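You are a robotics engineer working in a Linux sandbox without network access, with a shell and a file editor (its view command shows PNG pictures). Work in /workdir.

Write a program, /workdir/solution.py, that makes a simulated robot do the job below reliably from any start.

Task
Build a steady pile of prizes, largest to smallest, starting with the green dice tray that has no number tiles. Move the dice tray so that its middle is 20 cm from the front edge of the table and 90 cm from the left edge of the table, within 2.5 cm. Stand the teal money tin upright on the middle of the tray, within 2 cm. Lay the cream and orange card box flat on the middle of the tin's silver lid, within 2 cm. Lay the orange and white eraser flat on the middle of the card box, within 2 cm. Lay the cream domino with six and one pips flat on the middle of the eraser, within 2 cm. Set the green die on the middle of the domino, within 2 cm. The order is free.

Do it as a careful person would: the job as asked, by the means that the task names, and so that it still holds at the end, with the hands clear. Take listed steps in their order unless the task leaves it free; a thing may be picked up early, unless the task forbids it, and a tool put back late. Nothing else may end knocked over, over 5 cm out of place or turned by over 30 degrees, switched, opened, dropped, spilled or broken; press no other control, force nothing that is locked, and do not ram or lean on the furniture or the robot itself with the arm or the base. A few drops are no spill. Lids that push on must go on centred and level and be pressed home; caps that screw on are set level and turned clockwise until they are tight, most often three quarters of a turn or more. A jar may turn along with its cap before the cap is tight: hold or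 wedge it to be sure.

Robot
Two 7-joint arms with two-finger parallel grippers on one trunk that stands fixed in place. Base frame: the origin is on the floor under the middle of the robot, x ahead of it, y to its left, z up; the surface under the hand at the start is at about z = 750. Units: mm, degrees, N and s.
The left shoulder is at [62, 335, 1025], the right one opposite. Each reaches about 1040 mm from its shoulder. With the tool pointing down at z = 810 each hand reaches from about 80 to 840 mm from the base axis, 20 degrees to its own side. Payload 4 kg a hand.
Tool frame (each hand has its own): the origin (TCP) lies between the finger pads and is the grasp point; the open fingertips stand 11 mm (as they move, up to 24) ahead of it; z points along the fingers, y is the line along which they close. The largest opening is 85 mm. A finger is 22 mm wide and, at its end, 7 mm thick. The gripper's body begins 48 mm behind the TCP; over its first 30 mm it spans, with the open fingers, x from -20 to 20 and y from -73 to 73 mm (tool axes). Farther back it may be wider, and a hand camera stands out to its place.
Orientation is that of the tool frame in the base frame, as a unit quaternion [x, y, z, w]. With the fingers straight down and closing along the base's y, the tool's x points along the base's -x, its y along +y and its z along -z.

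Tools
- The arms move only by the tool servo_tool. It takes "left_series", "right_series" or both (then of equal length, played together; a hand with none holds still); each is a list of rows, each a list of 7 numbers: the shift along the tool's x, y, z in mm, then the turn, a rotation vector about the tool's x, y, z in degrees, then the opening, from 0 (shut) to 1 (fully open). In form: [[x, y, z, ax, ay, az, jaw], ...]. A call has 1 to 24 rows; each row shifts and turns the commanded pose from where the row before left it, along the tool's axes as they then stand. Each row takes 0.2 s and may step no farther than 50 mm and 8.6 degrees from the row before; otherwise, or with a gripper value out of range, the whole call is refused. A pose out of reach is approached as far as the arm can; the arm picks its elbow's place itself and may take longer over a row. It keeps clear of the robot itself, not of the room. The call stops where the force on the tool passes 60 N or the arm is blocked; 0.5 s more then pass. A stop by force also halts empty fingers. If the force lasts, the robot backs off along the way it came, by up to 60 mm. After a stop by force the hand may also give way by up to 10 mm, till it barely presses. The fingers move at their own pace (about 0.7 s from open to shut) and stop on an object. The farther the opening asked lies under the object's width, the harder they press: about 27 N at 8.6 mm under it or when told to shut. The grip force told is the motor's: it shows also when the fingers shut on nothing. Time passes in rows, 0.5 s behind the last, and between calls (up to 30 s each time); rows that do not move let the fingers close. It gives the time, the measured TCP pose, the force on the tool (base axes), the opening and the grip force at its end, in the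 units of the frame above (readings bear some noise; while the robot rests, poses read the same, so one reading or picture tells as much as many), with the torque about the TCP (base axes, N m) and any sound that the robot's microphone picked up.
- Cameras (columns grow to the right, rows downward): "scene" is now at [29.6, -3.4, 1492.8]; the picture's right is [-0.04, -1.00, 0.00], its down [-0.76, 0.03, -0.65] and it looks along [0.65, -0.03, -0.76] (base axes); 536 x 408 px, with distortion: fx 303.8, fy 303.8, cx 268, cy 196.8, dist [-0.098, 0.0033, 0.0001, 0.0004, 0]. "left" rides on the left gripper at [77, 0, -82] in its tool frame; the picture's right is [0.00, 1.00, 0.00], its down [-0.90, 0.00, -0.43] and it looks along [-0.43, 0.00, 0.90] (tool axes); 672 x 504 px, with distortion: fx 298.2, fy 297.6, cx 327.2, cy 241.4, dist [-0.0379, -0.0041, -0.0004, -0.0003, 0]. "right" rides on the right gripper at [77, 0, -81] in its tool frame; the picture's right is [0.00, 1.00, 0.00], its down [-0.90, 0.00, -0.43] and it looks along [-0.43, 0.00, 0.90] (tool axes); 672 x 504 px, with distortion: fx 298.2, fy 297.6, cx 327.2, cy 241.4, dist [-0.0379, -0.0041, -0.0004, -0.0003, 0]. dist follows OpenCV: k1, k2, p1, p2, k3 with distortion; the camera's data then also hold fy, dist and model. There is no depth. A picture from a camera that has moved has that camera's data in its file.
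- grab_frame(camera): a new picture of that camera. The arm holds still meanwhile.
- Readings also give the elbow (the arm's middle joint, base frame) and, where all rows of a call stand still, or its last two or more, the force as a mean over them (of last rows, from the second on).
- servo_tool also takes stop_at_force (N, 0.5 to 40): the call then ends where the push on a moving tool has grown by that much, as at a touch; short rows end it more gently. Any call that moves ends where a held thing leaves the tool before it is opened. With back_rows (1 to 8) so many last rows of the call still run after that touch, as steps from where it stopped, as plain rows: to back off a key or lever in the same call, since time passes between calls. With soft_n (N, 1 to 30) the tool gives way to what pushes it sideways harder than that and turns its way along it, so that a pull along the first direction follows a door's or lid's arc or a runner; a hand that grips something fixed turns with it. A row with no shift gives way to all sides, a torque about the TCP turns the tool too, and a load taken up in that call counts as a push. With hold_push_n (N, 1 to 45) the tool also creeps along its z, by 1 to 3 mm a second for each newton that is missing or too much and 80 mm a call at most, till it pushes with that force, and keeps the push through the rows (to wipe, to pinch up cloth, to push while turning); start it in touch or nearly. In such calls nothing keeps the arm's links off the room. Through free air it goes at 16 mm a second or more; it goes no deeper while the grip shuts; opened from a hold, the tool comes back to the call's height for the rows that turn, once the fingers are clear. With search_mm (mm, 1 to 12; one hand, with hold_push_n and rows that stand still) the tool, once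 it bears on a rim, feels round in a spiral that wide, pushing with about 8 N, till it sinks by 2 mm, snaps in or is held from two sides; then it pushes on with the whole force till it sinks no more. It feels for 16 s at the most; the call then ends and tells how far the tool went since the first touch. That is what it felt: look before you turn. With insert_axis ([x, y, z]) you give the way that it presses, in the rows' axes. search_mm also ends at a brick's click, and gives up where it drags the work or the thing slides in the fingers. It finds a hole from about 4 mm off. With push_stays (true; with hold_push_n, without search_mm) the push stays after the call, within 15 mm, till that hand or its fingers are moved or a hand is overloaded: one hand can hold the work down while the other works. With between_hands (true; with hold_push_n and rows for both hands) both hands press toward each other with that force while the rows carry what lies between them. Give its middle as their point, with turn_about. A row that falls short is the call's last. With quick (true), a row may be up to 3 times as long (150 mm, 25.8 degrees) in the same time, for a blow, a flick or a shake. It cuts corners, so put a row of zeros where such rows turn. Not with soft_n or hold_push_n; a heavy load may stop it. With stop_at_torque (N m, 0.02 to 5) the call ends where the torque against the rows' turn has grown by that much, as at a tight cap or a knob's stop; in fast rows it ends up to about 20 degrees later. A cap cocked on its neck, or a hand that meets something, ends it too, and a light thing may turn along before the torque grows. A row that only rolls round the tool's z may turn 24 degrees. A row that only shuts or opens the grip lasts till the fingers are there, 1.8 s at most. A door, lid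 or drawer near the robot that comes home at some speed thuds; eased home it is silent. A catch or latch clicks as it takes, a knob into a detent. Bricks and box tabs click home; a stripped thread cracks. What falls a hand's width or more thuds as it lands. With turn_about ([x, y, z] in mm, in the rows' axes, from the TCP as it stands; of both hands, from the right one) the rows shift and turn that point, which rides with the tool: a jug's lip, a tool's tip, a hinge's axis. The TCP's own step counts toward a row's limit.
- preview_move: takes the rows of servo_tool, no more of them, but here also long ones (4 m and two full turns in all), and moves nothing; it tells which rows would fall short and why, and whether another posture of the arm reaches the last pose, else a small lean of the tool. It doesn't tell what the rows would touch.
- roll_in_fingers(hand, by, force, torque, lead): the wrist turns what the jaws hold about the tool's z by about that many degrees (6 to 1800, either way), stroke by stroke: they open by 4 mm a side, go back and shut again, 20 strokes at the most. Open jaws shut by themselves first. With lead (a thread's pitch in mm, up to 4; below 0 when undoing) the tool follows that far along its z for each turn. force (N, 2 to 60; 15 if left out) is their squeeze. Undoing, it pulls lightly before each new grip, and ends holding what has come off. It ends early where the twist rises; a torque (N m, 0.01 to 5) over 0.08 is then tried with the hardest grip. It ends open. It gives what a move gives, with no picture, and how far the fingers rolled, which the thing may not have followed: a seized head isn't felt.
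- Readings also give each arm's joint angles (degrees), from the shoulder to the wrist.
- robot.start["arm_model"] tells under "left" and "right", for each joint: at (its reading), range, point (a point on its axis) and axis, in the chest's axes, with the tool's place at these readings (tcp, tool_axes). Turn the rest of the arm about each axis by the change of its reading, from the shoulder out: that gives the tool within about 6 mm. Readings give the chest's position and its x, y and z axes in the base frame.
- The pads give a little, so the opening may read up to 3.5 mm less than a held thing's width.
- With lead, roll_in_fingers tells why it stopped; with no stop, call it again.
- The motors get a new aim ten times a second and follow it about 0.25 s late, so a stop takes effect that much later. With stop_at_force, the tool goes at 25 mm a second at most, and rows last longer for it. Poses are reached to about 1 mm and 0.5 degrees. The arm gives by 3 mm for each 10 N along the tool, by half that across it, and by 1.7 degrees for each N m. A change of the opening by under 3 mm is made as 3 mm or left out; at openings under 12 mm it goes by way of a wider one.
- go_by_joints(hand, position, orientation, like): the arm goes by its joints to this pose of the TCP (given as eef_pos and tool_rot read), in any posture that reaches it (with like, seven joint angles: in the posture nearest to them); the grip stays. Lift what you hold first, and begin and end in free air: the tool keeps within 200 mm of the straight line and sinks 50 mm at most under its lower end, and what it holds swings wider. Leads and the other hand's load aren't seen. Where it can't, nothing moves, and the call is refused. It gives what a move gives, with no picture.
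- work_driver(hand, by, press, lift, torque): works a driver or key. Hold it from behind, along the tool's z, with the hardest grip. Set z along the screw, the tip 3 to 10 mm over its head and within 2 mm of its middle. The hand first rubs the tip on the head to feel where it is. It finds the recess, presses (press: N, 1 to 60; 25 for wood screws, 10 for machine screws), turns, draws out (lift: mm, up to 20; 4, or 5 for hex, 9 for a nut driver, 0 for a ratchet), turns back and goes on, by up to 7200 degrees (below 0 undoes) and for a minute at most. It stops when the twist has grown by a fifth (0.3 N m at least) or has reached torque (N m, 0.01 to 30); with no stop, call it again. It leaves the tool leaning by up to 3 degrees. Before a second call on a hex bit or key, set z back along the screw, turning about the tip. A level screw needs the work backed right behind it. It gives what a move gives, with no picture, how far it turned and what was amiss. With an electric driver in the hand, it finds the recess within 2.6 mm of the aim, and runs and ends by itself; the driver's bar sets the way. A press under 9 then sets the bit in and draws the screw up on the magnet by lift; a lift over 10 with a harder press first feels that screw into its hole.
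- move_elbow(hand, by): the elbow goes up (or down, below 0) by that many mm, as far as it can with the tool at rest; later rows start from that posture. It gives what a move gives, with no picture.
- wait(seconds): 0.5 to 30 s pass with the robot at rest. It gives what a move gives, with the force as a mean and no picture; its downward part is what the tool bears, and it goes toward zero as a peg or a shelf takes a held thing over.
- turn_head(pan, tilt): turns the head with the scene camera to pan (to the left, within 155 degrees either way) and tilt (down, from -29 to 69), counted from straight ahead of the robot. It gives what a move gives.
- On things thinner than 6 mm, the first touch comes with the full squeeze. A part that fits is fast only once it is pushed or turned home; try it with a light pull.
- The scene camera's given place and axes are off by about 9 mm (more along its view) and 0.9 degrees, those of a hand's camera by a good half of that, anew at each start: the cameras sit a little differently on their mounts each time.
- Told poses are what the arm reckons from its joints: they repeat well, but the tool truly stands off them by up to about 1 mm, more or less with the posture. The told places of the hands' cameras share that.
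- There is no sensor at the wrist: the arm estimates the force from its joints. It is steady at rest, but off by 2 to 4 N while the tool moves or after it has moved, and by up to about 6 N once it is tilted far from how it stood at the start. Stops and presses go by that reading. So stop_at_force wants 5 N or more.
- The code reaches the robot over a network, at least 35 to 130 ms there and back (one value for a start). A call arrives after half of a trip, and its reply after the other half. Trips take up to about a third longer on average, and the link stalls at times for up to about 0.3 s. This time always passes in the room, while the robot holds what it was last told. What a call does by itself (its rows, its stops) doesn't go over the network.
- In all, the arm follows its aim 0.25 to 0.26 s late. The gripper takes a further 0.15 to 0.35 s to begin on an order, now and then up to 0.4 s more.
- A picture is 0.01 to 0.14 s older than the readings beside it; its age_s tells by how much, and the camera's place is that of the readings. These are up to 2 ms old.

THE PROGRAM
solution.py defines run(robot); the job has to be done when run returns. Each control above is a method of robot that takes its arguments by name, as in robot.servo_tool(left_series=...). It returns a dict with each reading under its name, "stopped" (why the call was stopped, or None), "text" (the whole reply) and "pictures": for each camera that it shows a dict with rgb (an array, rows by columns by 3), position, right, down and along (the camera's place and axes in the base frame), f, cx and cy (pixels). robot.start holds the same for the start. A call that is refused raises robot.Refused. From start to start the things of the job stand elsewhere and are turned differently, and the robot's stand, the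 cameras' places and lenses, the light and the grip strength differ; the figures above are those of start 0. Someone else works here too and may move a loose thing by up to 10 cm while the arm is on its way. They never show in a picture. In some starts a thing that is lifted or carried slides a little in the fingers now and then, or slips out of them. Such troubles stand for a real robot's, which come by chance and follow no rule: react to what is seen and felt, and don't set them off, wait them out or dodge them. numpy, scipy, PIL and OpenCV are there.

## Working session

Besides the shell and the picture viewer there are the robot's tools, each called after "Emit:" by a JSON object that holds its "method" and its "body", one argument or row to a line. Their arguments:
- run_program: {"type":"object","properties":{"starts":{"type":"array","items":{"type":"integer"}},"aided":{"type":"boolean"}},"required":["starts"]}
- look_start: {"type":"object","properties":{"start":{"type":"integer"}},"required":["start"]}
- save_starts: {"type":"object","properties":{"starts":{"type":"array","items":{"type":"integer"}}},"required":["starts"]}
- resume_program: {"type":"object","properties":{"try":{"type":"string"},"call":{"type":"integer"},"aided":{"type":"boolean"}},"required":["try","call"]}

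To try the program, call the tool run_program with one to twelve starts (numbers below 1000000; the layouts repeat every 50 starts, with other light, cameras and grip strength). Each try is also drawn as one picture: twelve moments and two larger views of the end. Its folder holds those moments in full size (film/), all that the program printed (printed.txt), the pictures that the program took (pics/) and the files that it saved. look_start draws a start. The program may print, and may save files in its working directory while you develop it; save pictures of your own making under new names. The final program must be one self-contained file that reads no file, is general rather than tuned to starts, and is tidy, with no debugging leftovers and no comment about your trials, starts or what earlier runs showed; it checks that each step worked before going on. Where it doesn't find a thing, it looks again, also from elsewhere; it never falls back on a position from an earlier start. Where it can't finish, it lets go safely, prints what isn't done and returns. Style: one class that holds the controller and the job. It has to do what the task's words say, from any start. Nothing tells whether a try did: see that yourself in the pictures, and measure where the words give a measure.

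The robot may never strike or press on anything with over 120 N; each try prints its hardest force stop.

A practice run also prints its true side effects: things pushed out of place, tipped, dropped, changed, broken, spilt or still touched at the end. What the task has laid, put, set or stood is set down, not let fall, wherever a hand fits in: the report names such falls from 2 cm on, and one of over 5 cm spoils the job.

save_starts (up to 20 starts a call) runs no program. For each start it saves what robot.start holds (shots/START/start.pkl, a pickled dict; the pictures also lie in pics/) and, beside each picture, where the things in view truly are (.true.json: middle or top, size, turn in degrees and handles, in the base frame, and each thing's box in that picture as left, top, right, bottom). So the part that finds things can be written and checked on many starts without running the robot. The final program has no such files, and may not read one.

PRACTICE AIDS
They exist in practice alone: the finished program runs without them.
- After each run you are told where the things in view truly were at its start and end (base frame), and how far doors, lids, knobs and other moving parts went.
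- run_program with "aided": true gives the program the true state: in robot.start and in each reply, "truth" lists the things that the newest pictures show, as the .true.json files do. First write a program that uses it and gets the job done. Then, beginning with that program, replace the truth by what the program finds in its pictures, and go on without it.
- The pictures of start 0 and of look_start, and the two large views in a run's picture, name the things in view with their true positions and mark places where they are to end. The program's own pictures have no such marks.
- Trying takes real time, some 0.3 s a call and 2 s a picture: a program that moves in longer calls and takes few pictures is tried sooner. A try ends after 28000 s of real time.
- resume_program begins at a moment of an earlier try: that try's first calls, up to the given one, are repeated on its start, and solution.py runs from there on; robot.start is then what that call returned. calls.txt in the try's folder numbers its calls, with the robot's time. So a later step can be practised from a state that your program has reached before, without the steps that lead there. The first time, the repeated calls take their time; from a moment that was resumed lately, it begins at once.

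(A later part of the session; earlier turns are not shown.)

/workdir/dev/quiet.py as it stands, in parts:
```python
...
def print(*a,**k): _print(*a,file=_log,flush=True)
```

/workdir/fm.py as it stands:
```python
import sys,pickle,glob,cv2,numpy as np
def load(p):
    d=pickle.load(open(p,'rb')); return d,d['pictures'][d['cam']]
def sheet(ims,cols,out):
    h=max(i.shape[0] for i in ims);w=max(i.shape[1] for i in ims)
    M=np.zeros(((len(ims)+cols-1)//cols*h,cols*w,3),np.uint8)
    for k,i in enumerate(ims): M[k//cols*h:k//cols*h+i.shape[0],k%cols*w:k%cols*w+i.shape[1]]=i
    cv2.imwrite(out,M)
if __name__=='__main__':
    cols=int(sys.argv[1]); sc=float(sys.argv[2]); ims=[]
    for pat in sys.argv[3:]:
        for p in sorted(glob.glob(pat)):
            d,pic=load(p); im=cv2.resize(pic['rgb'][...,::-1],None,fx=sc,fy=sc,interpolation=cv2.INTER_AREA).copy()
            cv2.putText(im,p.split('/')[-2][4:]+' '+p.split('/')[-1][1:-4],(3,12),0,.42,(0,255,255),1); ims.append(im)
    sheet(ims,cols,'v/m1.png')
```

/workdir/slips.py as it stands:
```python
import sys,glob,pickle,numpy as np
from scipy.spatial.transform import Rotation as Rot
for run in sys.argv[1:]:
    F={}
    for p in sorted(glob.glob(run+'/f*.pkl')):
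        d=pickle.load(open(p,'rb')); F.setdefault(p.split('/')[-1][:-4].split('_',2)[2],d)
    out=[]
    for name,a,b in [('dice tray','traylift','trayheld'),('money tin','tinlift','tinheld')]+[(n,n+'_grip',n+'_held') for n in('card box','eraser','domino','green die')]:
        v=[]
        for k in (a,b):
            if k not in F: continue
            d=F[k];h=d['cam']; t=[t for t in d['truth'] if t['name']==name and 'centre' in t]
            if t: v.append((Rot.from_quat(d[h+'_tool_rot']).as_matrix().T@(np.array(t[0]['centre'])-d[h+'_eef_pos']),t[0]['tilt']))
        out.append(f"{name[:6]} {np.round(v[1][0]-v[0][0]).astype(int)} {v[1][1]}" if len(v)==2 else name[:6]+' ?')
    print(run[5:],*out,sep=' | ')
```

Emit:
{"method": "run_program", "body": {
  "starts": [9,10,11,12,13,14,15,16,17,18,19,20],
  "aided": true
}}

```text
start 9: the program ran to its end; ended at 116 s after 83 calls; force stops 0; side effects: none; picture: runs/008_start9/film.png
truly, at the start (base frame, mm): dice tray middle [500.0, 83.0, 769.0], turned -90.0 degrees; table front top [515.0, 0.0, 750.0], turned -90.0 degrees; money tin middle [555.0, -252.0, 793.0], turned -90.0 degrees; dice tray top [500.0, 83.0, 756.0], turned -92.0 degrees; card box middle [841.0, -204.0, 760.0], turned -90.0 degrees; money tin lid middle [555.0, -252.0, 835.0], turned -90.0 degrees; eraser middle [951.0, 143.0, 756.0], turned -90.0 degrees; domino middle [720.0, 393.0, 754.0], turned -90.0 degrees; green die middle [842.0, -329.0, 758.0], turned -145.0 degrees; card box tongue middle [790.0, -204.0, 769.0], turned to -7.1 degrees (shut 0.0, open 95.0); card box flap middle [789.0, -204.0, 758.0], turned to 38.8 degrees (shut 0.0, open 90.0)
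truly, at the end (base frame, mm): dice tray middle [505.0, 75.0, 769.0], turned -90.0 degrees; table front top [515.0, 0.0, 750.0], turned -90.0 degrees; money tin middle [506.0, 75.0, 799.0], turned -90.0 degrees; dice tray top [505.0, 75.0, 756.0], turned -92.0 degrees; card box middle [775.0, -148.0, 760.0], turned -90.0 degrees; money tin lid middle [506.0, 75.0, 841.0], turned -90.0 degrees; eraser middle [951.0, 143.0, 756.0], turned -90.0 degrees; domino middle [720.0, 393.0, 754.0], turned -90.0 degrees; green die middle [842.0, -329.0, 758.0], turned -145.0 degrees; card box tongue middle [722.0, -147.0, 768.0], turned to -7.6 degrees (shut 0.0, open 95.0); card box left tab middle [729.0, -119.0, 760.0], turned to 80.0 degrees (shut 90.0, open 95.0); card box flap middle [722.0, -147.0, 757.0], turned to 46.0 degrees (shut 0.0, open 90.0); blue die middle [862.0, 8.0, 759.0], turned -86.0 degrees; blue die middle [861.0, 27.0, 759.0], turned -83.0 degrees; playing card middle [957.0, 16.0, 771.0], turned -83.0 degrees; playing card middle [956.0, 16.0, 770.0], turned -83.0 degrees
truly, parts that move: card box tongue turns from 0 (shut) to 95 (open) degrees: -7.1 at the start, -7.6 to -6.9 on the way, -7.6 at the end; card box flap turns from 0 (shut) to 90 (open) degrees: 38.8 at the start, 38.8 to 46 on the way, 46 at the end; card box right tab turns from 90 (shut) to 95 (open) degrees: 80 at the start, 80 to 80 on the way, 80 at the end; dice cage turns from 0 (shut) to 180 (open) degrees: 0 at the start, 0 to 0 on the way, 0 at the end; paper drawer slides from 0 (shut) to 300 (open) mm: 0 at the start, 0 to 0 on the way, 0 at the end; folded card leaf turns from -50 (shut) to 120 (open) degrees: 0.6 at the start, 0.6 to 0.6 on the way, 0.6 at the end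; number nine tile turns from 0 (shut) to 118 (open) degrees: -0 at the start, -0 to -0 on the way, -0 at the end; dice drawer slides from 0 (shut) to 300 (open) mm: 0 at the start, 0 to 0 on the way, 0 at the end
card box stopped in row 8 (right hand): the held thing left the tool; the commanded pose is now the measured one

start 10: the program ran to its end; ended at 235 s after 167 calls; force stops 0; side effects: none; picture: runs/008_start10/film.png
truly, at the start (base frame, mm): dice tray middle [421.0, 547.0, 769.0], turned -90.0 degrees; table front top [465.0, 50.0, 750.0], turned -90.0 degrees; money tin middle [488.0, -403.0, 793.0], turned -90.0 degrees; dice tray top [421.0, 547.0, 756.0], turned -92.0 degrees; card box middle [772.0, -84.0, 760.0], turned -90.0 degrees; money tin lid middle [488.0, -403.0, 835.0], turned -90.0 degrees; eraser middle [666.0, 176.0, 756.0], turned -90.0 degrees; domino middle [749.0, 367.0, 754.0], turned -90.0 degrees; green die middle [795.0, -243.0, 758.0], turned -64.0 degrees; card box tongue middle [722.0, -84.0, 769.0], turned to -7.1 degrees (shut 0.0, open 95.0)
truly, at the end (base frame, mm): dice tray middle [514.0, 48.0, 769.0], turned -90.0 degrees; table front top [465.0, 50.0, 750.0], turned -90.0 degrees; money tin middle [514.0, 49.0, 799.0], turned -90.0 degrees; dice tray top [514.0, 48.0, 756.0], turned -92.0 degrees; card box middle [514.0, 50.0, 857.0], turned -90.0 degrees; money tin lid middle [514.0, 49.0, 841.0], turned -90.0 degrees; eraser middle [514.0, 49.0, 872.0], turned -90.0 degrees; domino middle [514.0, 50.0, 882.0], turned -90.0 degrees; green die middle [515.0, 52.0, 894.0], turned -64.0 degrees; dice tower middle [530.0, -610.0, 865.0], turned -90.0 degrees; score pad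 middle [450.0, -762.0, 754.0], turned -93.0 degrees
truly, parts that move: card box tongue turns from 0 (shut) to 95 (open) degrees: -7.1 at the start, -7.1 to -6.2 on the way, -6.2 at the end; dice cage turns from 0 (shut) to 180 (open) degrees: 0 at the start, 0 to 0 on the way, 0 at the end; card box flap turns from 0 (shut) to 90 (open) degrees: 38.8 at the start, 38.8 to 39.2 on the way, 39.2 at the end; dice drawer slides from 0 (shut) to 300 (open) mm: 0 at the start, 0 to 0 on the way, 0 at the end; folded card leaf turns from -50 (shut) to 120 (open) degrees: 0.6 at the start, 0.6 to 0.6 on the way, 0.6 at the end; number nine tile turns from 0 (shut) to 118 (open) degrees: -0 at the start, -0 to -0 on the way, -0 at the end; card box left tab turns from 90 (shut) to 95 (open) degrees: 80 at the start, 80 to 80 on the way, 80 at the end; paper drawer slides from 0 (shut) to 300 (open) mm: 0 at the start, 0 to 0 on the way, 0 at the end

start 11: the program ran to its end; ended at 236 s after 166 calls; force stops 0; side effects: none; picture: runs/008_start11/film.png
truly, at the start (base frame, mm): dice tray middle [594.0, 301.0, 769.0], turned -90.0 degrees; table front top [465.0, 0.0, 750.0], turned -90.0 degrees; money tin middle [595.0, -183.0, 793.0], turned -90.0 degrees; dice tray top [594.0, 301.0, 756.0], turned -92.0 degrees; card box middle [739.0, -421.0, 760.0], turned -90.0 degrees; money tin lid middle [595.0, -183.0, 835.0], turned -90.0 degrees; eraser middle [864.0, 121.0, 756.0], turned -90.0 degrees; domino middle [748.0, 269.0, 754.0], turned -90.0 degrees; green die middle [804.0, -344.0, 758.0], turned -9.0 degrees; card box left tab middle [693.0, -393.0, 760.0], turned to 80.0 degrees (shut 90.0, open 95.0); card box tongue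 middle [688.0, -421.0, 769.0], turned to -7.1 degrees (shut 0.0, open 95.0); folded card leaf middle [801.0, 153.0, 764.0], turned to 0.6 degrees (shut -50.0, open 120.0); pen cap middle [800.0, 124.0, 756.0], turned 77.0 degrees; black sketch pen middle [809.0, 181.0, 755.0], turned 77.0 degrees; folded card middle [808.0, 151.0, 750.0], turned -104.0 degrees; blue die middle [811.0, 27.0, 759.0], turned -83.0 degrees
truly, at the end (base frame, mm): dice tray middle [515.0, -3.0, 769.0], turned -90.0 degrees; table front top [465.0, 0.0, 750.0], turned -90.0 degrees; money tin middle [515.0, -3.0, 799.0], turned -90.0 degrees; dice tray top [515.0, -3.0, 756.0], turned -92.0 degrees; card box middle [515.0, -3.0, 857.0], turned -90.0 degrees; money tin lid middle [515.0, -3.0, 841.0], turned -90.0 degrees; eraser middle [517.0, -3.0, 872.0], turned -90.0 degrees; domino middle [516.0, -3.0, 882.0], turned -90.0 degrees; green die middle [517.0, -3.0, 894.0], turned -9.0 degrees; dice tower middle [530.0, -660.0, 865.0], turned -90.0 degrees; white die middle [635.0, 645.0, 758.0], turned -40.0 degrees
truly, parts that move: card box left tab turns from 90 (shut) to 95 (open) degrees: 80 at the start, 80 to 80 on the way, 80 at the end; card box tongue turns from 0 (shut) to 95 (open) degrees: -7.1 at the start, -7.1 to -6.2 on the way, -6.2 at the end; folded card leaf turns from -50 (shut) to 120 (open) degrees: 0.6 at the start, 0.6 to 0.6 on the way, 0.6 at the end; card box right tab turns from 90 (shut) to 95 (open) degrees: 80 at the start, 80 to 80 on the way, 80 at the end; card box flap turns from 0 (shut) to 90 (open) degrees: 38.8 at the start, 38.8 to 39.2 on the way, 39.2 at the end; dice cage turns from 0 (shut) to 180 (open) degrees: 0 at the start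, 0 to 0 on the way, 0 at the end; number nine tile turns from 0 (shut) to 118 (open) degrees: -0 at the start, -0 to -0 on the way, -0 at the end; number eight tile turns from 0 (shut) to 118 (open) degrees: -0 at the start, -0 to -0 on the way, -0 at the end

start 12: the program ran to its end; ended at 230 s after 166 calls; force stops 0; side effects: none; picture: runs/008_start12/film.png
truly, at the start (base frame, mm): dice tray middle [545.0, 172.0, 769.0], turned -90.0 degrees; table front top [465.0, -50.0, 750.0], turned -90.0 degrees; money tin middle [400.0, -420.0, 793.0], turned -90.0 degrees; dice tray top [545.0, 172.0, 756.0], turned -92.0 degrees; card box middle [605.0, -298.0, 760.0], turned -90.0 degrees; money tin lid middle [400.0, -420.0, 835.0], turned -90.0 degrees; eraser middle [662.0, -223.0, 756.0], turned -90.0 degrees; domino middle [800.0, 241.0, 754.0], turned -90.0 degrees; green die middle [782.0, -409.0, 758.0], turned 29.0 degrees; card box tongue middle [554.0, -298.0, 769.0], turned to -7.1 degrees (shut 0.0, open 95.0); card box flap middle [553.0, -298.0, 758.0], turned to 38.8 degrees (shut 0.0, open 90.0); card box left tab middle [559.0, -270.0, 760.0], turned to 80.0 degrees (shut 90.0, open 95.0)
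truly, at the end (base frame, mm): dice tray middle [516.0, -52.0, 769.0], turned -90.0 degrees; table front top [465.0, -50.0, 750.0], turned -90.0 degrees; money tin middle [516.0, -52.0, 799.0], turned -90.0 degrees; dice tray top [516.0, -52.0, 756.0], turned -92.0 degrees; card box middle [517.0, -52.0, 857.0], turned -90.0 degrees; money tin lid middle [516.0, -52.0, 841.0], turned -90.0 degrees; eraser middle [517.0, -53.0, 872.0], turned -90.0 degrees; domino middle [518.0, -53.0, 882.0], turned -90.0 degrees; green die middle [517.0, -54.0, 894.0], turned 30.0 degrees; dice tower middle [530.0, -710.0, 865.0], turned -90.0 degrees; white die middle [635.0, 595.0, 758.0], turned -40.0 degrees; white die middle [600.0, 650.0, 758.0], turned -78.0 degrees
truly, parts that move: card box tongue turns from 0 (shut) to 95 (open) degrees: -7.1 at the start, -7.1 to -6.3 on the way, -6.3 at the end; card box flap turns from 0 (shut) to 90 (open) degrees: 38.8 at the start, 38.8 to 39.1 on the way, 39.1 at the end; card box left tab turns from 90 (shut) to 95 (open) degrees: 80 at the start, 80 to 80 on the way, 80 at the end; dice cage turns from 0 (shut) to 180 (open) degrees: 0 at the start, 0 to 0 on the way, 0 at the end; folded card leaf turns from -50 (shut) to 120 (open) degrees: 0.6 at the start, 0.6 to 0.6 on the way, 0.6 at the end; number nine tile turns from 0 (shut) to 118 (open) degrees: -0 at the start, -0 to -0 on the way, -0 at the end; number eight tile turns from 0 (shut) to 118 (open) degrees: -0 at the start, -0 to -0 on the way, -0 at the end; number seven tile turns from 0 (shut) to 118 (open) degrees: -0 at the start, -0 to -0 on the way, -0 at the end

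start 13: the program ran to its end; ended at 233 s after 167 calls; force stops 0; side effects: none; picture: runs/008_start13/film.png
truly, at the start (base frame, mm): dice tray middle [468.0, 505.0, 769.0], turned -90.0 degrees; table front top [465.0, 0.0, 750.0], turned -90.0 degrees; money tin middle [395.0, -334.0, 793.0], turned -90.0 degrees; dice tray top [468.0, 505.0, 756.0], turned -92.0 degrees; card box middle [745.0, -316.0, 760.0], turned -90.0 degrees; money tin lid middle [395.0, -334.0, 835.0], turned -90.0 degrees; eraser middle [666.0, -76.0, 756.0], turned -90.0 degrees; domino middle [751.0, 113.0, 754.0], turned -90.0 degrees; green die middle [845.0, -126.0, 758.0], turned -167.0 degrees; card box tongue middle [694.0, -316.0, 769.0], turned to -7.1 degrees (shut 0.0, open 95.0); card box left tab middle [699.0, -288.0, 760.0], turned to 80.0 degrees (shut 90.0, open 95.0); card box flap middle [693.0, -316.0, 758.0], turned to 38.8 degrees (shut 0.0, open 90.0); folded card leaf middle [801.0, 153.0, 764.0], turned to 0.6 degrees (shut -50.0, open 120.0); black sketch pen middle [809.0, 181.0, 755.0], turned 77.0 degrees; pen cap middle [800.0, 124.0, 756.0], turned 77.0 degrees; folded card middle [808.0, 151.0, 750.0], turned -104.0 degrees
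truly, at the end (base frame, mm): dice tray middle [516.0, -2.0, 769.0], turned -90.0 degrees; table front top [465.0, 0.0, 750.0], turned -90.0 degrees; money tin middle [516.0, -2.0, 799.0], turned -90.0 degrees; dice tray top [516.0, -2.0, 756.0], turned -92.0 degrees; card box middle [516.0, -1.0, 857.0], turned -90.0 degrees; money tin lid middle [516.0, -2.0, 841.0], turned -90.0 degrees; eraser middle [517.0, 0.0, 872.0], turned -90.0 degrees; domino middle [517.0, 0.0, 882.0], turned -90.0 degrees; green die middle [517.0, 1.0, 894.0], turned -167.0 degrees; dice tower middle [530.0, -660.0, 865.0], turned -90.0 degrees
truly, parts that move: card box tongue turns from 0 (shut) to 95 (open) degrees: -7.1 at the start, -7.1 to -6.2 on the way, -6.2 at the end; card box left tab turns from 90 (shut) to 95 (open) degrees: 80 at the start, 80 to 80 on the way, 80 at the end; card box flap turns from 0 (shut) to 90 (open) degrees: 38.8 at the start, 38.8 to 39.2 on the way, 39.2 at the end; folded card leaf turns from -50 (shut) to 120 (open) degrees: 0.6 at the start, 0.6 to 0.6 on the way, 0.6 at the end; card box right tab turns from 90 (shut) to 95 (open) degrees: 80 at the start, 80 to 80 on the way, 80 at the end; dice cage turns from 0 (shut) to 180 (open) degrees: 0 at the start, 0 to 0 on the way, 0 at the end; number nine tile turns from 0 (shut) to 118 (open) degrees: -0 at the start, -0 to -0 on the way, -0 at the end; number eight tile turns from 0 (shut) to 118 (open) degrees: -0 at the start, -0 to -0 on the way, -0 at the end

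start 14: the program ran to its end; ended at 226 s after 166 calls; force stops 0; side effects: none; picture: runs/008_start14/film.png
truly, at the start (base frame, mm): dice tray middle [468.0, 222.0, 769.0], turned -90.0 degrees; table front top [365.0, 50.0, 750.0], turned -90.0 degrees; money tin middle [273.0, -186.0, 793.0], turned -90.0 degrees; dice tray top [468.0, 222.0, 756.0], turned -92.0 degrees; card box middle [714.0, -417.0, 760.0], turned -90.0 degrees; money tin lid middle [273.0, -186.0, 835.0], turned -90.0 degrees; eraser middle [606.0, 94.0, 756.0], turned -90.0 degrees; domino middle [752.0, 392.0, 754.0], turned -90.0 degrees; green die middle [769.0, -55.0, 758.0], turned 165.0 degrees; card box left tab middle [668.0, -389.0, 760.0], turned to 80.0 degrees (shut 90.0, open 95.0); card box tongue middle [663.0, -417.0, 769.0], turned to -7.1 degrees (shut 0.0, open 95.0); folded card leaf middle [701.0, 203.0, 764.0], turned to 0.6 degrees (shut -50.0, open 120.0); pen cap middle [700.0, 174.0, 756.0], turned 77.0 degrees; folded card middle [708.0, 201.0, 750.0], turned -104.0 degrees; black sketch pen middle [709.0, 231.0, 755.0], turned 77.0 degrees; blue die middle [712.0, 58.0, 759.0], turned -86.0 degrees
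truly, at the end (base frame, mm): dice tray middle [416.0, 49.0, 769.0], turned -90.0 degrees; table front top [365.0, 50.0, 750.0], turned -90.0 degrees; money tin middle [417.0, 49.0, 799.0], turned -90.0 degrees; dice tray top [416.0, 49.0, 756.0], turned -92.0 degrees; card box middle [417.0, 49.0, 857.0], turned -90.0 degrees; money tin lid middle [417.0, 49.0, 841.0], turned -90.0 degrees; eraser middle [417.0, 49.0, 872.0], turned -90.0 degrees; domino middle [417.0, 49.0, 882.0], turned -90.0 degrees; green die middle [417.0, 49.0, 894.0], turned 165.0 degrees; dice tower middle [430.0, -610.0, 865.0], turned -90.0 degrees; white die middle [535.0, 695.0, 758.0], turned -40.0 degrees; coin middle [485.0, -722.0, 751.0], turned -10.0 degrees; sand glass middle [550.0, -770.0, 812.0], turned -90.0 degrees; coin middle [460.0, -750.0, 751.0], turned -90.0 degrees; white die middle [500.0, 750.0, 758.0], turned -78.0 degrees; score pad middle [350.0, -762.0, 754.0], turned -93.0 degrees
truly, parts that move: card box left tab turns from 90 (shut) to 95 (open) degrees: 80 at the start, 80 to 80 on the way, 80 at the end; card box tongue turns from 0 (shut) to 95 (open) degrees: -7.1 at the start, -7.1 to -6.3 on the way, -6.3 at the end; folded card leaf turns from -50 (shut) to 120 (open) degrees: 0.6 at the start, 0.6 to 0.6 on the way, 0.6 at the end; card box flap turns from 0 (shut) to 90 (open) degrees: 38.8 at the start, 38.8 to 39.1 on the way, 39.1 at the end; dice cage turns from 0 (shut) to 180 (open) degrees: 0 at the start, 0 to 0 on the way, 0 at the end; number nine tile turns from 0 (shut) to 118 (open) degrees: -0 at the start, -0 to -0 on the way, -0 at the end; number eight tile turns from 0 (shut) to 118 (open) degrees: -0 at the start, -0 to -0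 on the way, -0 at the end; number seven tile turns from 0 (shut) to 118 (open) degrees: -0 at the start, -0 to -0 on the way, -0 at the end

start 15: the program ran to its end; ended at 209 s after 165 calls; force stops 0; side effects: none; picture: runs/008_start15/film.png
truly, at the start (base frame, mm): dice tray middle [581.0, 341.0, 769.0], turned -90.0 degrees; table front top [515.0, 50.0, 750.0], turned -90.0 degrees; money tin middle [648.0, -174.0, 793.0], turned -90.0 degrees; dice tray top [581.0, 341.0, 756.0], turned -92.0 degrees; card box middle [754.0, -134.0, 760.0], turned -90.0 degrees; money tin lid middle [648.0, -174.0, 835.0], turned -90.0 degrees; eraser middle [790.0, 131.0, 756.0], turned -90.0 degrees; domino middle [774.0, 309.0, 754.0], turned -90.0 degrees; green die middle [823.0, -3.0, 758.0], turned -22.0 degrees; card box tongue middle [704.0, -134.0, 769.0], turned to -7.1 degrees (shut 0.0, open 95.0); card box left tab middle [708.0, -106.0, 760.0], turned to 80.0 degrees (shut 90.0, open 95.0)
truly, at the end (base frame, mm): dice tray middle [566.0, 49.0, 769.0], turned -90.0 degrees; table front top [515.0, 50.0, 750.0], turned -90.0 degrees; money tin middle [567.0, 50.0, 799.0], turned -90.0 degrees; dice tray top [566.0, 49.0, 756.0], turned -92.0 degrees; card box middle [567.0, 50.0, 857.0], turned -90.0 degrees; money tin lid middle [567.0, 50.0, 841.0], turned -90.0 degrees; eraser middle [568.0, 50.0, 872.0], turned -90.0 degrees; domino middle [568.0, 50.0, 882.0], turned -90.0 degrees; green die middle [568.0, 50.0, 894.0], turned -22.0 degrees; dice tower middle [580.0, -610.0, 865.0], turned -90.0 degrees
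truly, parts that move: card box tongue turns from 0 (shut) to 95 (open) degrees: -7.1 at the start, -7.1 to -6.3 on the way, -6.3 at the end; card box left tab turns from 90 (shut) to 95 (open) degrees: 80 at the start, 80 to 80 on the way, 80 at the end; dice cage turns from 0 (shut) to 180 (open) degrees: 0 at the start, 0 to 0 on the way, 0 at the end; paper drawer slides from 0 (shut) to 300 (open) mm: 0 at the start, 0 to 0 on the way, 0 at the end; card box flap turns from 0 (shut) to 90 (open) degrees: 38.8 at the start, 38.8 to 39.1 on the way, 39.1 at the end; folded card leaf turns from -50 (shut) to 120 (open) degrees: 0.6 at the start, 0.6 to 0.6 on the way, 0.6 at the end; dice drawer slides from 0 (shut) to 300 (open) mm: 0 at the start, 0 to 0 on the way, 0 at the end

start 16: the program ran to its end; ended at 238 s after 176 calls; force stops 0; side effects: none; picture: runs/008_start16/film.png
truly, at the start (base frame, mm): dice tray middle [541.0, 231.0, 769.0], turned -90.0 degrees; table front top [465.0, 50.0, 750.0], turned -90.0 degrees; money tin middle [418.0, -332.0, 793.0], turned -90.0 degrees; dice tray top [541.0, 231.0, 756.0], turned -92.0 degrees; card box middle [873.0, -254.0, 760.0], turned -90.0 degrees; money tin lid middle [418.0, -332.0, 835.0], turned -90.0 degrees; eraser middle [945.0, 154.0, 756.0], turned -90.0 degrees; domino middle [721.0, 154.0, 754.0], turned -90.0 degrees; green die middle [656.0, -172.0, 758.0], turned -141.0 degrees; folded card leaf middle [801.0, 203.0, 764.0], turned to 0.6 degrees (shut -50.0, open 120.0); pen cap middle [800.0, 174.0, 756.0], turned 77.0 degrees; card box tongue middle [822.0, -254.0, 769.0], turned to -7.1 degrees (shut 0.0, open 95.0); card box flap middle [821.0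, -254.0, 758.0], turned to 38.8 degrees (shut 0.0, open 90.0); black sketch pen middle [809.0, 231.0, 755.0], turned 77.0 degrees; folded card middle [808.0, 201.0, 750.0], turned -104.0 degrees; card box left tab middle [827.0, -226.0, 760.0], turned to 80.0 degrees (shut 90.0, open 95.0)
truly, at the end (base frame, mm): dice tray middle [537.0, 192.0, 769.0], turned -90.0 degrees; table front top [465.0, 50.0, 750.0], turned -90.0 degrees; money tin middle [536.0, 192.0, 799.0], turned -90.0 degrees; card box middle [536.0, 192.0, 857.0], turned -90.0 degrees; money tin lid middle [536.0, 192.0, 841.0], turned -90.0 degrees; eraser middle [537.0, 192.0, 872.0], turned -90.0 degrees; domino middle [537.0, 192.0, 882.0], turned -90.0 degrees; green die middle [536.0, 191.0, 894.0], turned -141.0 degrees; dice tower middle [530.0, -610.0, 865.0], turned -90.0 degrees; card box tongue middle [485.0, 192.0, 866.0], turned to -6.1 degrees (shut 0.0, open 95.0); card box flap middle [484.0, 192.0, 854.0], turned to 39.2 degrees (shut 0.0, open 90.0); score pad middle [450.0, -762.0, 754.0], turned -93.0 degrees
truly, parts that move: folded card leaf turns from -50 (shut) to 120 (open) degrees: 0.6 at the start, 0.6 to 0.6 on the way, 0.6 at the end; card box tongue turns from 0 (shut) to 95 (open) degrees: -7.1 at the start, -7.1 to -6.1 on the way, -6.1 at the end; card box flap turns from 0 (shut) to 90 (open) degrees: 38.8 at the start, 38.8 to 39.2 on the way, 39.2 at the end; card box left tab turns from 90 (shut) to 95 (open) degrees: 80 at the start, 80 to 80 on the way, 80 at the end; dice cage turns from 0 (shut) to 180 (open) degrees: 0 at the start, 0 to 0 on the way, 0 at the end; card box right tab turns from 90 (shut) to 95 (open) degrees: 80 at the start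, 80 to 80 on the way, 80 at the end; number nine tile turns from 0 (shut) to 118 (open) degrees: -0 at the start, -0 to -0 on the way, -0 at the end; dice drawer slides from 0 (shut) to 300 (open) mm: 0 at the start, 0 to 0 on the way, 0 at the end
moved eraser [945. 154. 756.] [975. 212. 756.] -87.0

start 17: the program ran to its end; ended at 111 s after 81 calls; force stops 0; side effects: none; picture: runs/008_start17/film.png
truly, at the start (base frame, mm): dice tray middle [474.0, 218.0, 769.0], turned -90.0 degrees; table front top [515.0, 50.0, 750.0], turned -90.0 degrees; money tin middle [607.0, -188.0, 793.0], turned -90.0 degrees; dice tray top [474.0, 218.0, 756.0], turned -92.0 degrees; card box middle [907.0, -253.0, 760.0], turned -90.0 degrees; money tin lid middle [607.0, -188.0, 835.0], turned -90.0 degrees; eraser middle [842.0, -139.0, 756.0], turned -90.0 degrees; domino middle [692.0, 296.0, 754.0], turned -90.0 degrees; dice tower middle [580.0, -610.0, 865.0], turned -90.0 degrees; card box tongue middle [856.0, -253.0, 769.0], turned to -7.1 degrees (shut 0.0, open 95.0); paper drawer middle [578.0, -500.0, 643.0], slid to 0.0 (shut 0.0, open 300.0); card box flap middle [855.0, -253.0, 758.0], turned to 38.8 degrees (shut 0.0, open 90.0); folded card leaf middle [851.0, 203.0, 764.0], turned to 0.6 degrees (shut -50.0, open 120.0); pen cap middle [850.0, 174.0, 756.0], turned 77.0 degrees; folded card middle [858.0, 201.0, 750.0], turned -104.0 degrees; blue die middle [861.0, 77.0, 759.0], turned -83.0 degrees
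truly, at the end (base frame, mm): dice tray middle [567.0, 48.0, 769.0], turned -90.0 degrees; table front top [515.0, 50.0, 750.0], turned -90.0 degrees; money tin middle [567.0, 48.0, 799.0], turned -90.0 degrees; dice tray top [567.0, 48.0, 756.0], turned -92.0 degrees; card box middle [906.0, -253.0, 760.0], turned -90.0 degrees; money tin lid middle [567.0, 48.0, 841.0], turned -90.0 degrees; eraser middle [842.0, -139.0, 756.0], turned -90.0 degrees; domino middle [692.0, 296.0, 754.0], turned -90.0 degrees; green die middle [909.0, -98.0, 758.0], turned -147.0 degrees; card box tongue middle [853.0, -253.0, 768.0], turned to -7.6 degrees (shut 0.0, open 95.0); card box left tab middle [859.0, -225.0, 760.0], turned to 80.0 degrees (shut 90.0, open 95.0); card box flap middle [853.0, -253.0, 757.0], turned to 46.0 degrees (shut 0.0, open 90.0); blue die middle [862.0, 58.0, 759.0], turned -86.0 degrees; playing card middle [957.0, 66.0, 771.0], turned -83.0 degrees; playing card middle [957.0, 66.0, 771.0], turned -83.0 degrees; playing card middle [957.0, 66.0, 771.0], turned -83.0 degrees
truly, parts that move: card box tongue turns from 0 (shut) to 95 (open) degrees: -7.1 at the start, -7.6 to -7 on the way, -7.6 at the end; paper drawer slides from 0 (shut) to 300 (open) mm: 0 at the start, 0 to 0 on the way, 0 at the end; card box flap turns from 0 (shut) to 90 (open) degrees: 38.8 at the start, 38.8 to 46 on the way, 46 at the end; folded card leaf turns from -50 (shut) to 120 (open) degrees: 0.6 at the start, 0.6 to 0.6 on the way, 0.6 at the end; card box right tab turns from 90 (shut) to 95 (open) degrees: 80 at the start, 80 to 80 on the way, 80 at the end; dice cage turns from 0 (shut) to 180 (open) degrees: 0 at the start, 0 to 0 on the way, 0 at the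 end; dice drawer slides from 0 (shut) to 300 (open) mm: 0 at the start, 0 to 0 on the way, 0 at the end; card box left tab turns from 90 (shut) to 95 (open) degrees: 80 at the start, 80 to 80 on the way, 80 at the end
card box stopped in row 7 (right hand): the held thing left the tool; the commanded pose is now the measured one

start 18: the program ran to its end; ended at 233 s after 166 calls; force stops 0; side effects: none; picture: runs/008_start18/film.png
truly, at the start (base frame, mm): dice tray middle [628.0, 431.0, 769.0], turned -90.0 degrees; table front top [515.0, 0.0, 750.0], turned -90.0 degrees; money tin middle [529.0, -365.0, 793.0], turned -90.0 degrees; dice tray top [628.0, 431.0, 756.0], turned -92.0 degrees; card box middle [648.0, -384.0, 760.0], turned -90.0 degrees; money tin lid middle [529.0, -365.0, 835.0], turned -90.0 degrees; eraser middle [827.0, -107.0, 756.0], turned -90.0 degrees; domino middle [970.0, 224.0, 754.0], turned -90.0 degrees; green die middle [837.0, -239.0, 758.0], turned 56.0 degrees; card box left tab middle [602.0, -356.0, 760.0], turned to 80.0 degrees (shut 90.0, open 95.0); folded card leaf middle [851.0, 153.0, 764.0], turned to 0.6 degrees (shut -50.0, open 120.0); pen cap middle [850.0, 124.0, 756.0], turned 77.0 degrees; black sketch pen middle [859.0, 181.0, 755.0], turned 77.0 degrees
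truly, at the end (base frame, mm): dice tray middle [567.0, -2.0, 769.0], turned -90.0 degrees; table front top [515.0, 0.0, 750.0], turned -90.0 degrees; money tin middle [567.0, -1.0, 799.0], turned -90.0 degrees; dice tray top [567.0, -2.0, 756.0], turned -92.0 degrees; card box middle [567.0, -1.0, 857.0], turned -90.0 degrees; money tin lid middle [567.0, -1.0, 841.0], turned -90.0 degrees; eraser middle [568.0, -1.0, 872.0], turned -90.0 degrees; domino middle [569.0, -1.0, 882.0], turned -90.0 degrees; green die middle [569.0, -1.0, 894.0], turned 56.0 degrees; dice tower middle [580.0, -660.0, 865.0], turned -90.0 degrees
truly, parts that move: card box left tab turns from 90 (shut) to 95 (open) degrees: 80 at the start, 80 to 80 on the way, 80 at the end; folded card leaf turns from -50 (shut) to 120 (open) degrees: 0.6 at the start, 0.6 to 0.6 on the way, 0.6 at the end; card box tongue turns from 0 (shut) to 95 (open) degrees: -7.1 at the start, -7.1 to -6.2 on the way, -6.2 at the end; card box flap turns from 0 (shut) to 90 (open) degrees: 38.8 at the start, 38.8 to 39.1 on the way, 39.1 at the end; dice cage turns from 0 (shut) to 180 (open) degrees: 0 at the start, 0 to 0 on the way, 0 at the end; dice drawer slides from 0 (shut) to 300 (open) mm: 0 at the start, 0 to 0 on the way, 0 at the end; number nine tile turns from 0 (shut) to 118 (open) degrees: -0 at the start, -0 to -0 on the way, -0 at the end; paper drawer slides from 0 (shut) to 300 (open) mm: 0 at the start, 0 to 0 on the way, 0 at the end

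start 19: the program ran to its end; ended at 221 s after 165 calls; force stops 0; side effects: none; picture: runs/008_start19/film.png
truly, at the start (base frame, mm): dice tray middle [685.0, 235.0, 769.0], turned -90.0 degrees; table front top [565.0, 0.0, 750.0], turned -90.0 degrees; money tin middle [661.0, -434.0, 793.0], turned -90.0 degrees; dice tray top [685.0, 235.0, 756.0], turned -92.0 degrees; card box middle [878.0, -205.0, 760.0], turned -90.0 degrees; money tin lid middle [661.0, -434.0, 835.0], turned -90.0 degrees; eraser middle [838.0, -43.0, 756.0], turned -90.0 degrees; domino middle [981.0, 180.0, 754.0], turned -90.0 degrees; green die middle [881.0, -50.0, 758.0], turned -103.0 degrees; card box tongue middle [827.0, -205.0, 769.0], turned to -7.1 degrees (shut 0.0, open 95.0); card box flap middle [826.0, -205.0, 758.0], turned to 38.8 degrees (shut 0.0, open 90.0); card box left tab middle [832.0, -177.0, 760.0], turned to 80.0 degrees (shut 90.0, open 95.0); folded card leaf middle [901.0, 153.0, 764.0], turned to 0.6 degrees (shut -50.0, open 120.0); pen cap middle [900.0, 124.0, 756.0], turned 77.0 degrees
truly, at the end (base frame, mm): dice tray middle [615.0, -1.0, 769.0], turned -90.0 degrees; table front top [565.0, 0.0, 750.0], turned -90.0 degrees; money tin middle [613.0, -2.0, 799.0], turned -90.0 degrees; dice tray top [615.0, -1.0, 756.0], turned -92.0 degrees; card box middle [612.0, -1.0, 857.0], turned -89.0 degrees; money tin lid middle [613.0, -2.0, 841.0], turned -90.0 degrees; eraser middle [613.0, 0.0, 872.0], turned -91.0 degrees; domino middle [614.0, 0.0, 882.0], turned -90.0 degrees; green die middle [614.0, 1.0, 894.0], turned -103.0 degrees; dice tower middle [630.0, -660.0, 865.0], turned -90.0 degrees
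truly, parts that move: card box tongue turns from 0 (shut) to 95 (open) degrees: -7.1 at the start, -7.1 to -6.3 on the way, -6.3 at the end; card box flap turns from 0 (shut) to 90 (open) degrees: 38.8 at the start, 38.8 to 39.3 on the way, 39.3 at the end; card box left tab turns from 90 (shut) to 95 (open) degrees: 80 at the start, 80 to 80 on the way, 80 at the end; folded card leaf turns from -50 (shut) to 120 (open) degrees: 0.6 at the start, 0.6 to 0.6 on the way, 0.6 at the end; card box right tab turns from 90 (shut) to 95 (open) degrees: 80 at the start, 80 to 80 on the way, 80 at the end; paper drawer slides from 0 (shut) to 300 (open) mm: 0 at the start, 0 to 0 on the way, 0 at the end; dice drawer slides from 0 (shut) to 300 (open) mm: 0 at the start, 0 to 0 on the way, 0 at the end; number nine tile turns from 0 (shut) to 118 (open) degrees: -0 at the start, -0 to -0 on the way, -0 at the end

start 20: the program ran to its end; ended at 232 s after 175 calls; force stops 0; side effects: none; picture: runs/008_start20/film.png
truly, at the start (base frame, mm): dice tray middle [519.0, 235.0, 769.0], turned -90.0 degrees; table front top [465.0, 50.0, 750.0], turned -90.0 degrees; money tin middle [426.0, -202.0, 793.0], turned -90.0 degrees; dice tray top [519.0, 235.0, 756.0], turned -92.0 degrees; card box middle [871.0, -270.0, 760.0], turned -90.0 degrees; money tin lid middle [426.0, -202.0, 835.0], turned -90.0 degrees; eraser middle [723.0, 21.0, 756.0], turned -90.0 degrees; domino middle [677.0, 327.0, 754.0], turned -90.0 degrees; green die middle [733.0, -91.0, 758.0], turned -176.0 degrees; folded card leaf middle [801.0, 203.0, 764.0], turned to 0.6 degrees (shut -50.0, open 120.0); pen cap middle [800.0, 174.0, 756.0], turned 77.0 degrees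; folded card middle [808.0, 201.0, 750.0], turned -104.0 degrees; black sketch pen middle [809.0, 231.0, 755.0], turned 77.0 degrees; blue die middle [811.0, 77.0, 759.0], turned -83.0 degrees; blue die middle [812.0, 58.0, 759.0], turned -86.0 degrees; card box tongue middle [820.0, -270.0, 769.0], turned to -7.1 degrees (shut 0.0, open 95.0)
truly, at the end (base frame, mm): dice tray middle [516.0, 49.0, 769.0], turned -90.0 degrees; table front top [465.0, 50.0, 750.0], turned -90.0 degrees; money tin middle [516.0, 49.0, 799.0], turned -90.0 degrees; dice tray top [516.0, 49.0, 756.0], turned -92.0 degrees; card box middle [517.0, 50.0, 857.0], turned -90.0 degrees; money tin lid middle [516.0, 49.0, 841.0], turned -90.0 degrees; eraser middle [517.0, 50.0, 872.0], turned -90.0 degrees; domino middle [516.0, 50.0, 882.0], turned -90.0 degrees; green die middle [516.0, 49.0, 894.0], turned -176.0 degrees; dice tower middle [530.0, -610.0, 865.0], turned -90.0 degrees; score pad middle [450.0, -762.0, 754.0], turned -93.0 degrees
truly, parts that move: folded card leaf turns from -50 (shut) to 120 (open) degrees: 0.6 at the start, 0.6 to 0.6 on the way, 0.6 at the end; card box tongue turns from 0 (shut) to 95 (open) degrees: -7.1 at the start, -7.1 to -6.2 on the way, -6.2 at the end; card box left tab turns from 90 (shut) to 95 (open) degrees: 80 at the start, 80 to 80 on the way, 80 at the end; card box flap turns from 0 (shut) to 90 (open) degrees: 38.8 at the start, 38.8 to 39.1 on the way, 39.1 at the end; card box right tab turns from 90 (shut) to 95 (open) degrees: 80 at the start, 80 to 80 on the way, 80 at the end; dice cage turns from 0 (shut) to 180 (open) degrees: 0 at the start, 0 to 0 on the way, 0 at the end; dice drawer slides from 0 (shut) to 300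 (open) mm: 0 at the start, 0 to 0 on the way, 0 at the end; number nine tile turns from 0 (shut) to 118 (open) degrees: -0 at the start, -0 to -0 on the way, -0 at the end
moved eraser [723.  21. 756.] [730.  72. 756.] -90.0
```

```bash
cd /workdir; python3 slips.py runs/008_start* | tr -s ' ' | cut -c1-170; for s in 9 16; do echo == $s; sed 's/q \[[^]]*\]//' runs/008_start$s/log.txt | sed -n 12,30p | cut -c1-135; done; for s in 9 17; do echo == $s; sed 's/q \[[^]]*\]//' runs/008_start$s/log.txt | tail -9 | cut -c1-135; done; for s in 16 20; do grep -A9 -m1 "plan eraser" runs/008_start$s/log.txt | grep truth; done
```

```text
008_start10 | dice t [0 0 1] 0 | money [ 1 -1 0] 0 | card b [0 0 0] 0 | eraser [ 0 0 -1] 0 | domino [1 1 0] 0 | green [ 0 -1 0] 0
008_start11 | dice t [-1 1 1] 0 | money [ 0 -1 1] 0 | card b [-1 0 0] 1 | eraser [ 0 -1 1] 1 | domino [ 0 -1 0] 0 | green [ 0 -1 0] 0
008_start12 | dice t [-1 0 0] 0 | money [-1 0 0] 0 | card b [ 0 -1 0] 1 | eraser [0 0 0] 0 | domino [ 0 -1 0] 0 | green [2 0 0] 0
008_start13 | dice t [ 0 0 -1] 0 | money [ 0 1 -1] 0 | card b [-1 -1 0] 0 | eraser [0 0 0] 1 | domino [-1 0 1] 4 | green [ 0 0 -1] 1
008_start14 | dice t [ 0 -1 0] 0 | money [0 0 0] 0 | card b [ 0 -1 0] 1 | eraser [0 0 0] 0 | domino [0 1 0] 1 | green [0 0 0] 1
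008_start15 | dice t [ 1 -1 0] 1 | money [ 0 0 -1] 0 | card b [0 0 0] 1 | eraser [ 0 -1 0] 0 | domino [1 0 0] 1 | green [0 0 1] 0
008_start16 | dice t [ 13 -75 29] 0 | money [ 0 -1 0] 0 | card b [-1 0 0] 0 | eraser [-2 0 2] 1 | domino [-1 0 0] 0 | green [ 0 -1 1] 0
008_start17 | dice t [0 1 1] 1 | money [ 0 -1 0] 0 | card b ? | eraser ? | domino ? | green ?
008_start18 | dice t [0 0 1] 1 | money [ 0 -1 1] 0 | card b [-1 0 0] 0 | eraser [0 1 0] 0 | domino [1 0 0] 0 | green [0 0 0] 0
008_start19 | dice t [ 0 0 -1] 1 | money [-1 -1 2] 1 | card b [0 1 0] 0 | eraser [1 1 0] 0 | domino [1 1 0] 0 | green [0 0 0] 1
008_start20 | dice t [0 0 0] 0 | money [0 0 0] 1 | card b [ 1 -1 0] 0 | eraser [-1 0 0] 0 | domino [0 0 0] 1 | green [0 1 0] 0
008_start9 | dice t [-39 -52 29] 0 | money [0 1 0] 0 | card b [ 9 43 138] 0 | eraser ? | domino ? | green ?
== 9
left go [500.  83. 960.] err [ 0.   0.1 -0.2] 0.3  F [0.3, 2.1, 0.4] gap 85.1 t 48.0
    truth dice tray [500.0, 83.0, 769.0] -90.0 0
left grip 45 45.2 0.0 [0.3, 2.2, 0.4] 49.3
left move [500.  197.  853.5] err [ 0.4 -0.4  0.1] 0.26  F [0.2, 0.3, 0.4] gap 45.2 t 51.1
    truth dice tray [500.0, 83.0, 769.0] -90.0 0
left move [500.  197.  783.5] err [-0.5  0.1 -0.3] 0.16  F [-0.3, 1.1, 0.7] gap 45.2 t 53.0
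left grip 0 8.0 43.1 [-0.2, 1.9, 0.3] 54.3
left move [500.  197.  813.5] err [0.6 0.3 0.1] 0.16  F [-0.6, 0.3, -2.8] gap 8.0 t 55.9
    truth dice tray [501.0, 82.0, 799.0] -90.0 0
   STOPPED stopped in row 4 (left hand): the held thing left the tool; the commanded pose is now the measured one
left move [565.  114.  813.5] err [-20.9  24.8  -1.2] 0.36  F [-0.2, 0.7, -0.5] gap 0.0 t 57.5
    truth dice tray [505.0, 75.0, 769.0] -90.0 0
left move [565.  114.  788.5] err [-0.2 -0.3 -0.3] 0.36  F [-0.6, 0.8, 0.1] gap 0.0 t 58.9
   STOPPED stopped in row 11 (left hand): the force on the tool changed by as much as was asked; the commanded pose now lies on the row
left touch [565.  114.  783.5] err [ 0.4 -0.3 -2.8] 0.28  F [-1.0, -0.2, 1.1] gap 0.0 t 61.8
left grip 45 44.8 0.1 [-0.9, -0.2, 1.3] 63.2
left move [565.  114.  863.5] err [-0.6  0.1  0. ] 0.38  F [-0.3, 0.3, -0.7] gap 44.8 t 64.4
left grip 85 84.7 0.0 [-0.3, 0.7, 0.1] 65.8
left move [565.   0. 960.] err [ 0.8 -0.8 -0.3] 0.47  F [-0.2, 1.0, 0.3] gap 84.7 t 67.3
== 16
left go [541. 231. 960.] err [-0.1  0.  -0.3] 0.08  F [1.2, 0.8, 0.2] gap 85.3 t 46.7
    truth dice tray [541.0, 231.0, 769.0] -90.0 0
left grip 45 45.2 0.1 [1.1, 0.7, 0.3] 48.1
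left move [541.  345.  853.5] err [0.4 0.4 0.1] 0.26  F [-0.3, -0.1, -0.8] gap 45.2 t 49.9
    truth dice tray [541.0, 231.0, 769.0] -90.0 0
left move [541.  345.  783.5] err [-0.2 -0.6 -0.7] 0.43  F [-1.2, 1.4, -0.2] gap 45.2 t 51.8
left grip 0 8.1 40.9 [-2.4, -0.2, 1.8] 53.4
left move [541.  345.  813.5] err [ 0.4  0.9 -0.1] 0.41  F [-0.6, 0.6, -3.3] gap 8.1 t 54.5
    truth dice tray [542.0, 230.0, 797.0] -90.0 1
   STOPPED stopped in row 6 (left hand): the held thing left the tool; the commanded pose is now the measured one
left move [515.  164.  813.5] err [ 9.3 69.3  0.2] 0.2  F [1.1, 0.5, -1.7] gap 0.0 t 56.3
    truth dice tray [537.0, 192.0, 769.0] -90.0 0
left move [515.  164.  788.5] err [-0.3  0.2 -0.4] 0.28  F [-0.4, -0.4, 0.5] gap 0.0 t 58.2
   STOPPED stopped in row 12 (left hand): the force on the tool changed by as much as was asked; the commanded pose now lies on the row
left touch [515.  164.  783.5] err [-0.1  0.4 -3.2] 0.28  F [-0.6, -0.5, 0.6] gap 0.0 t 61.3
left grip 45 44.7 0.2 [-0.4, -0.6, -0.1] 62.6
left move [515.  164.  863.5] err [ 0.1 -0.5 -0.3] 0.43  F [0.1, -0.7, 1.1] gap 44.7 t 63.8
left grip 85 84.7 0.1 [0.1, -0.6, 1.7] 65.2
left move [515.  50. 960.] err [0.1 0.5 1.7] 0.24  F [1.1, 1.1, -0.5] gap 84.7 t 66.8
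== 9
    truth card box [841.0, -204.0, 760.0] -90.0 0
right grip 63.5 66.5 10.7 [0.2, 0.4, 1.2] 111.1
    truth card box [841.0, -205.0, 760.0] -90.0 0
right move [ 838.7 -204.   897.7] err [-0.1 -1.   0.4] 0.36  F [-0.4, 1.2, 0.0] gap 66.5 t 113.2
    truth card box [841.0, -206.0, 886.0] -90.0 1
   STOPPED stopped in row 8 (right hand): the held thing left the tool; the commanded pose is now the measured one
   NOTE heard thud
right move [503.7  75.  897.7] err [ 212.7 -178.2    0.4] 0.23  F [0.7, 0.1, 1.7] gap 63.1 t 115.5
    truth card box [775.0, -148.0, 760.0] -90.0 0
== 17
right move [ 903.7 -253.   797.2] err [ 0.3 -0.4 -0.6] 0.29  F [-0.2, 0.1, 2.0] gap 84.8 t 104.7
    truth card box [907.0, -253.0, 760.0] -90.0 0
right move [ 903.7 -253.   772.2] err [-0.  -0.2  0.3] 0.37  F [0.7, 1.8, 1.0] gap 84.8 t 106.9
    truth card box [907.0, -253.0, 760.0] -90.0 0
right grip 63.5 66.3 8.5 [0.8, 2.1, 0.9] 109.0
    truth card box [907.0, -253.0, 760.0] -90.0 0
   STOPPED stopped in row 7 (right hand): the held thing left the tool; the commanded pose is now the measured one
right move [ 903.7 -253.   898.2] err [-0.4 -1.1 -0.8] 0.33  F [-0.5, 2.5, 0.5] gap 63.7 t 111.0
    truth card box [906.0, -253.0, 760.0] -90.0 0
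    truth eraser [945.0, 154.0, 756.0] -90.0 0
    truth eraser [945.0, 154.0, 756.0] -90.0 0
    truth eraser [975.0, 212.0, 756.0] -87.0 0
    truth eraser [723.0, 21.0, 756.0] -90.0 0
    truth eraser [723.0, 21.0, 756.0] -90.0 0
    truth eraser [730.0, 72.0, 756.0] -90.0 0
```

```bash
cd /workdir; cat > chk.py <<'E'
import glob,pickle,numpy as np,cv2
from scipy.spatial.transform import Rotation as Rot
from fm import *
ims=[]
for run in sorted(glob.glob('runs/008_*'))[:6]:
    o=[]
    for p in sorted(glob.glob(run+'/f*survey.pkl'))[1:]:
        d,pic=load(p);h=d['cam']
        R=Rot.from_quat(d[h+'_tool_rot']).as_matrix()
        o.append(np.r_[R.T@(pic['position']-d[h+'_eef_pos']),(R.T@pic['along'])[:2]*57.3])
        if len(o) in(2,6): ims.append(cv2.resize(pic['rgb'][280:,60:600,::-1],None,fx=.74,fy=.74))
    print(run,np.round(o[0],1),np.round(o[2],1),np.round(o[5],1),pic['f'],pic['cx'],pic['dist'][0])
sheet(ims,4,'v/m1.png')
E
python3 chk.py
```

```text
runs/008_start10 [ 77.7   1.  -82.9 -24.6   0.1] [ 77.    1.  -83.1 -24.7   0.1] [ 76.3  -0.7 -81.2 -24.7   0.1] 298.2 327.2 -0.0379
runs/008_start11 [ 76.5  -0.8 -82.5 -24.7   0. ] [ 77.4  -0.9 -82.2 -24.7  -0.1] [ 77.1  -0.1 -80.5 -24.7   0. ] 298.2 327.2 -0.0379
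runs/008_start12 [ 77.4  -0.6 -82.5 -24.6  -0.1] [ 78.4  -0.4 -81.8 -24.6  -0. ] [ 76.8   0.5 -80.8 -24.6   0. ] 298.2 327.2 -0.0379
runs/008_start13 [ 76.9  -0.6 -82.8 -24.6  -0.1] [ 77.8  -0.7 -82.2 -24.6   0.1] [ 76.7   0.5 -81.  -24.6  -0.1] 298.2 327.2 -0.0379
runs/008_start14 [ 77.5  -0.4 -82.5 -24.6  -0. ] [ 78.5  -0.4 -82.  -24.7   0.1] [ 76.6   0.5 -81.  -24.6   0.1] 298.2 327.2 -0.0379
runs/008_start15 [ 78.3  -0.3 -82.6 -24.6  -0.1] [ 78.3   0.6 -82.3 -24.7  -0. ] [ 76.2   0.4 -81.3 -24.7  -0. ] 298.2 327.2 -0.0379
```

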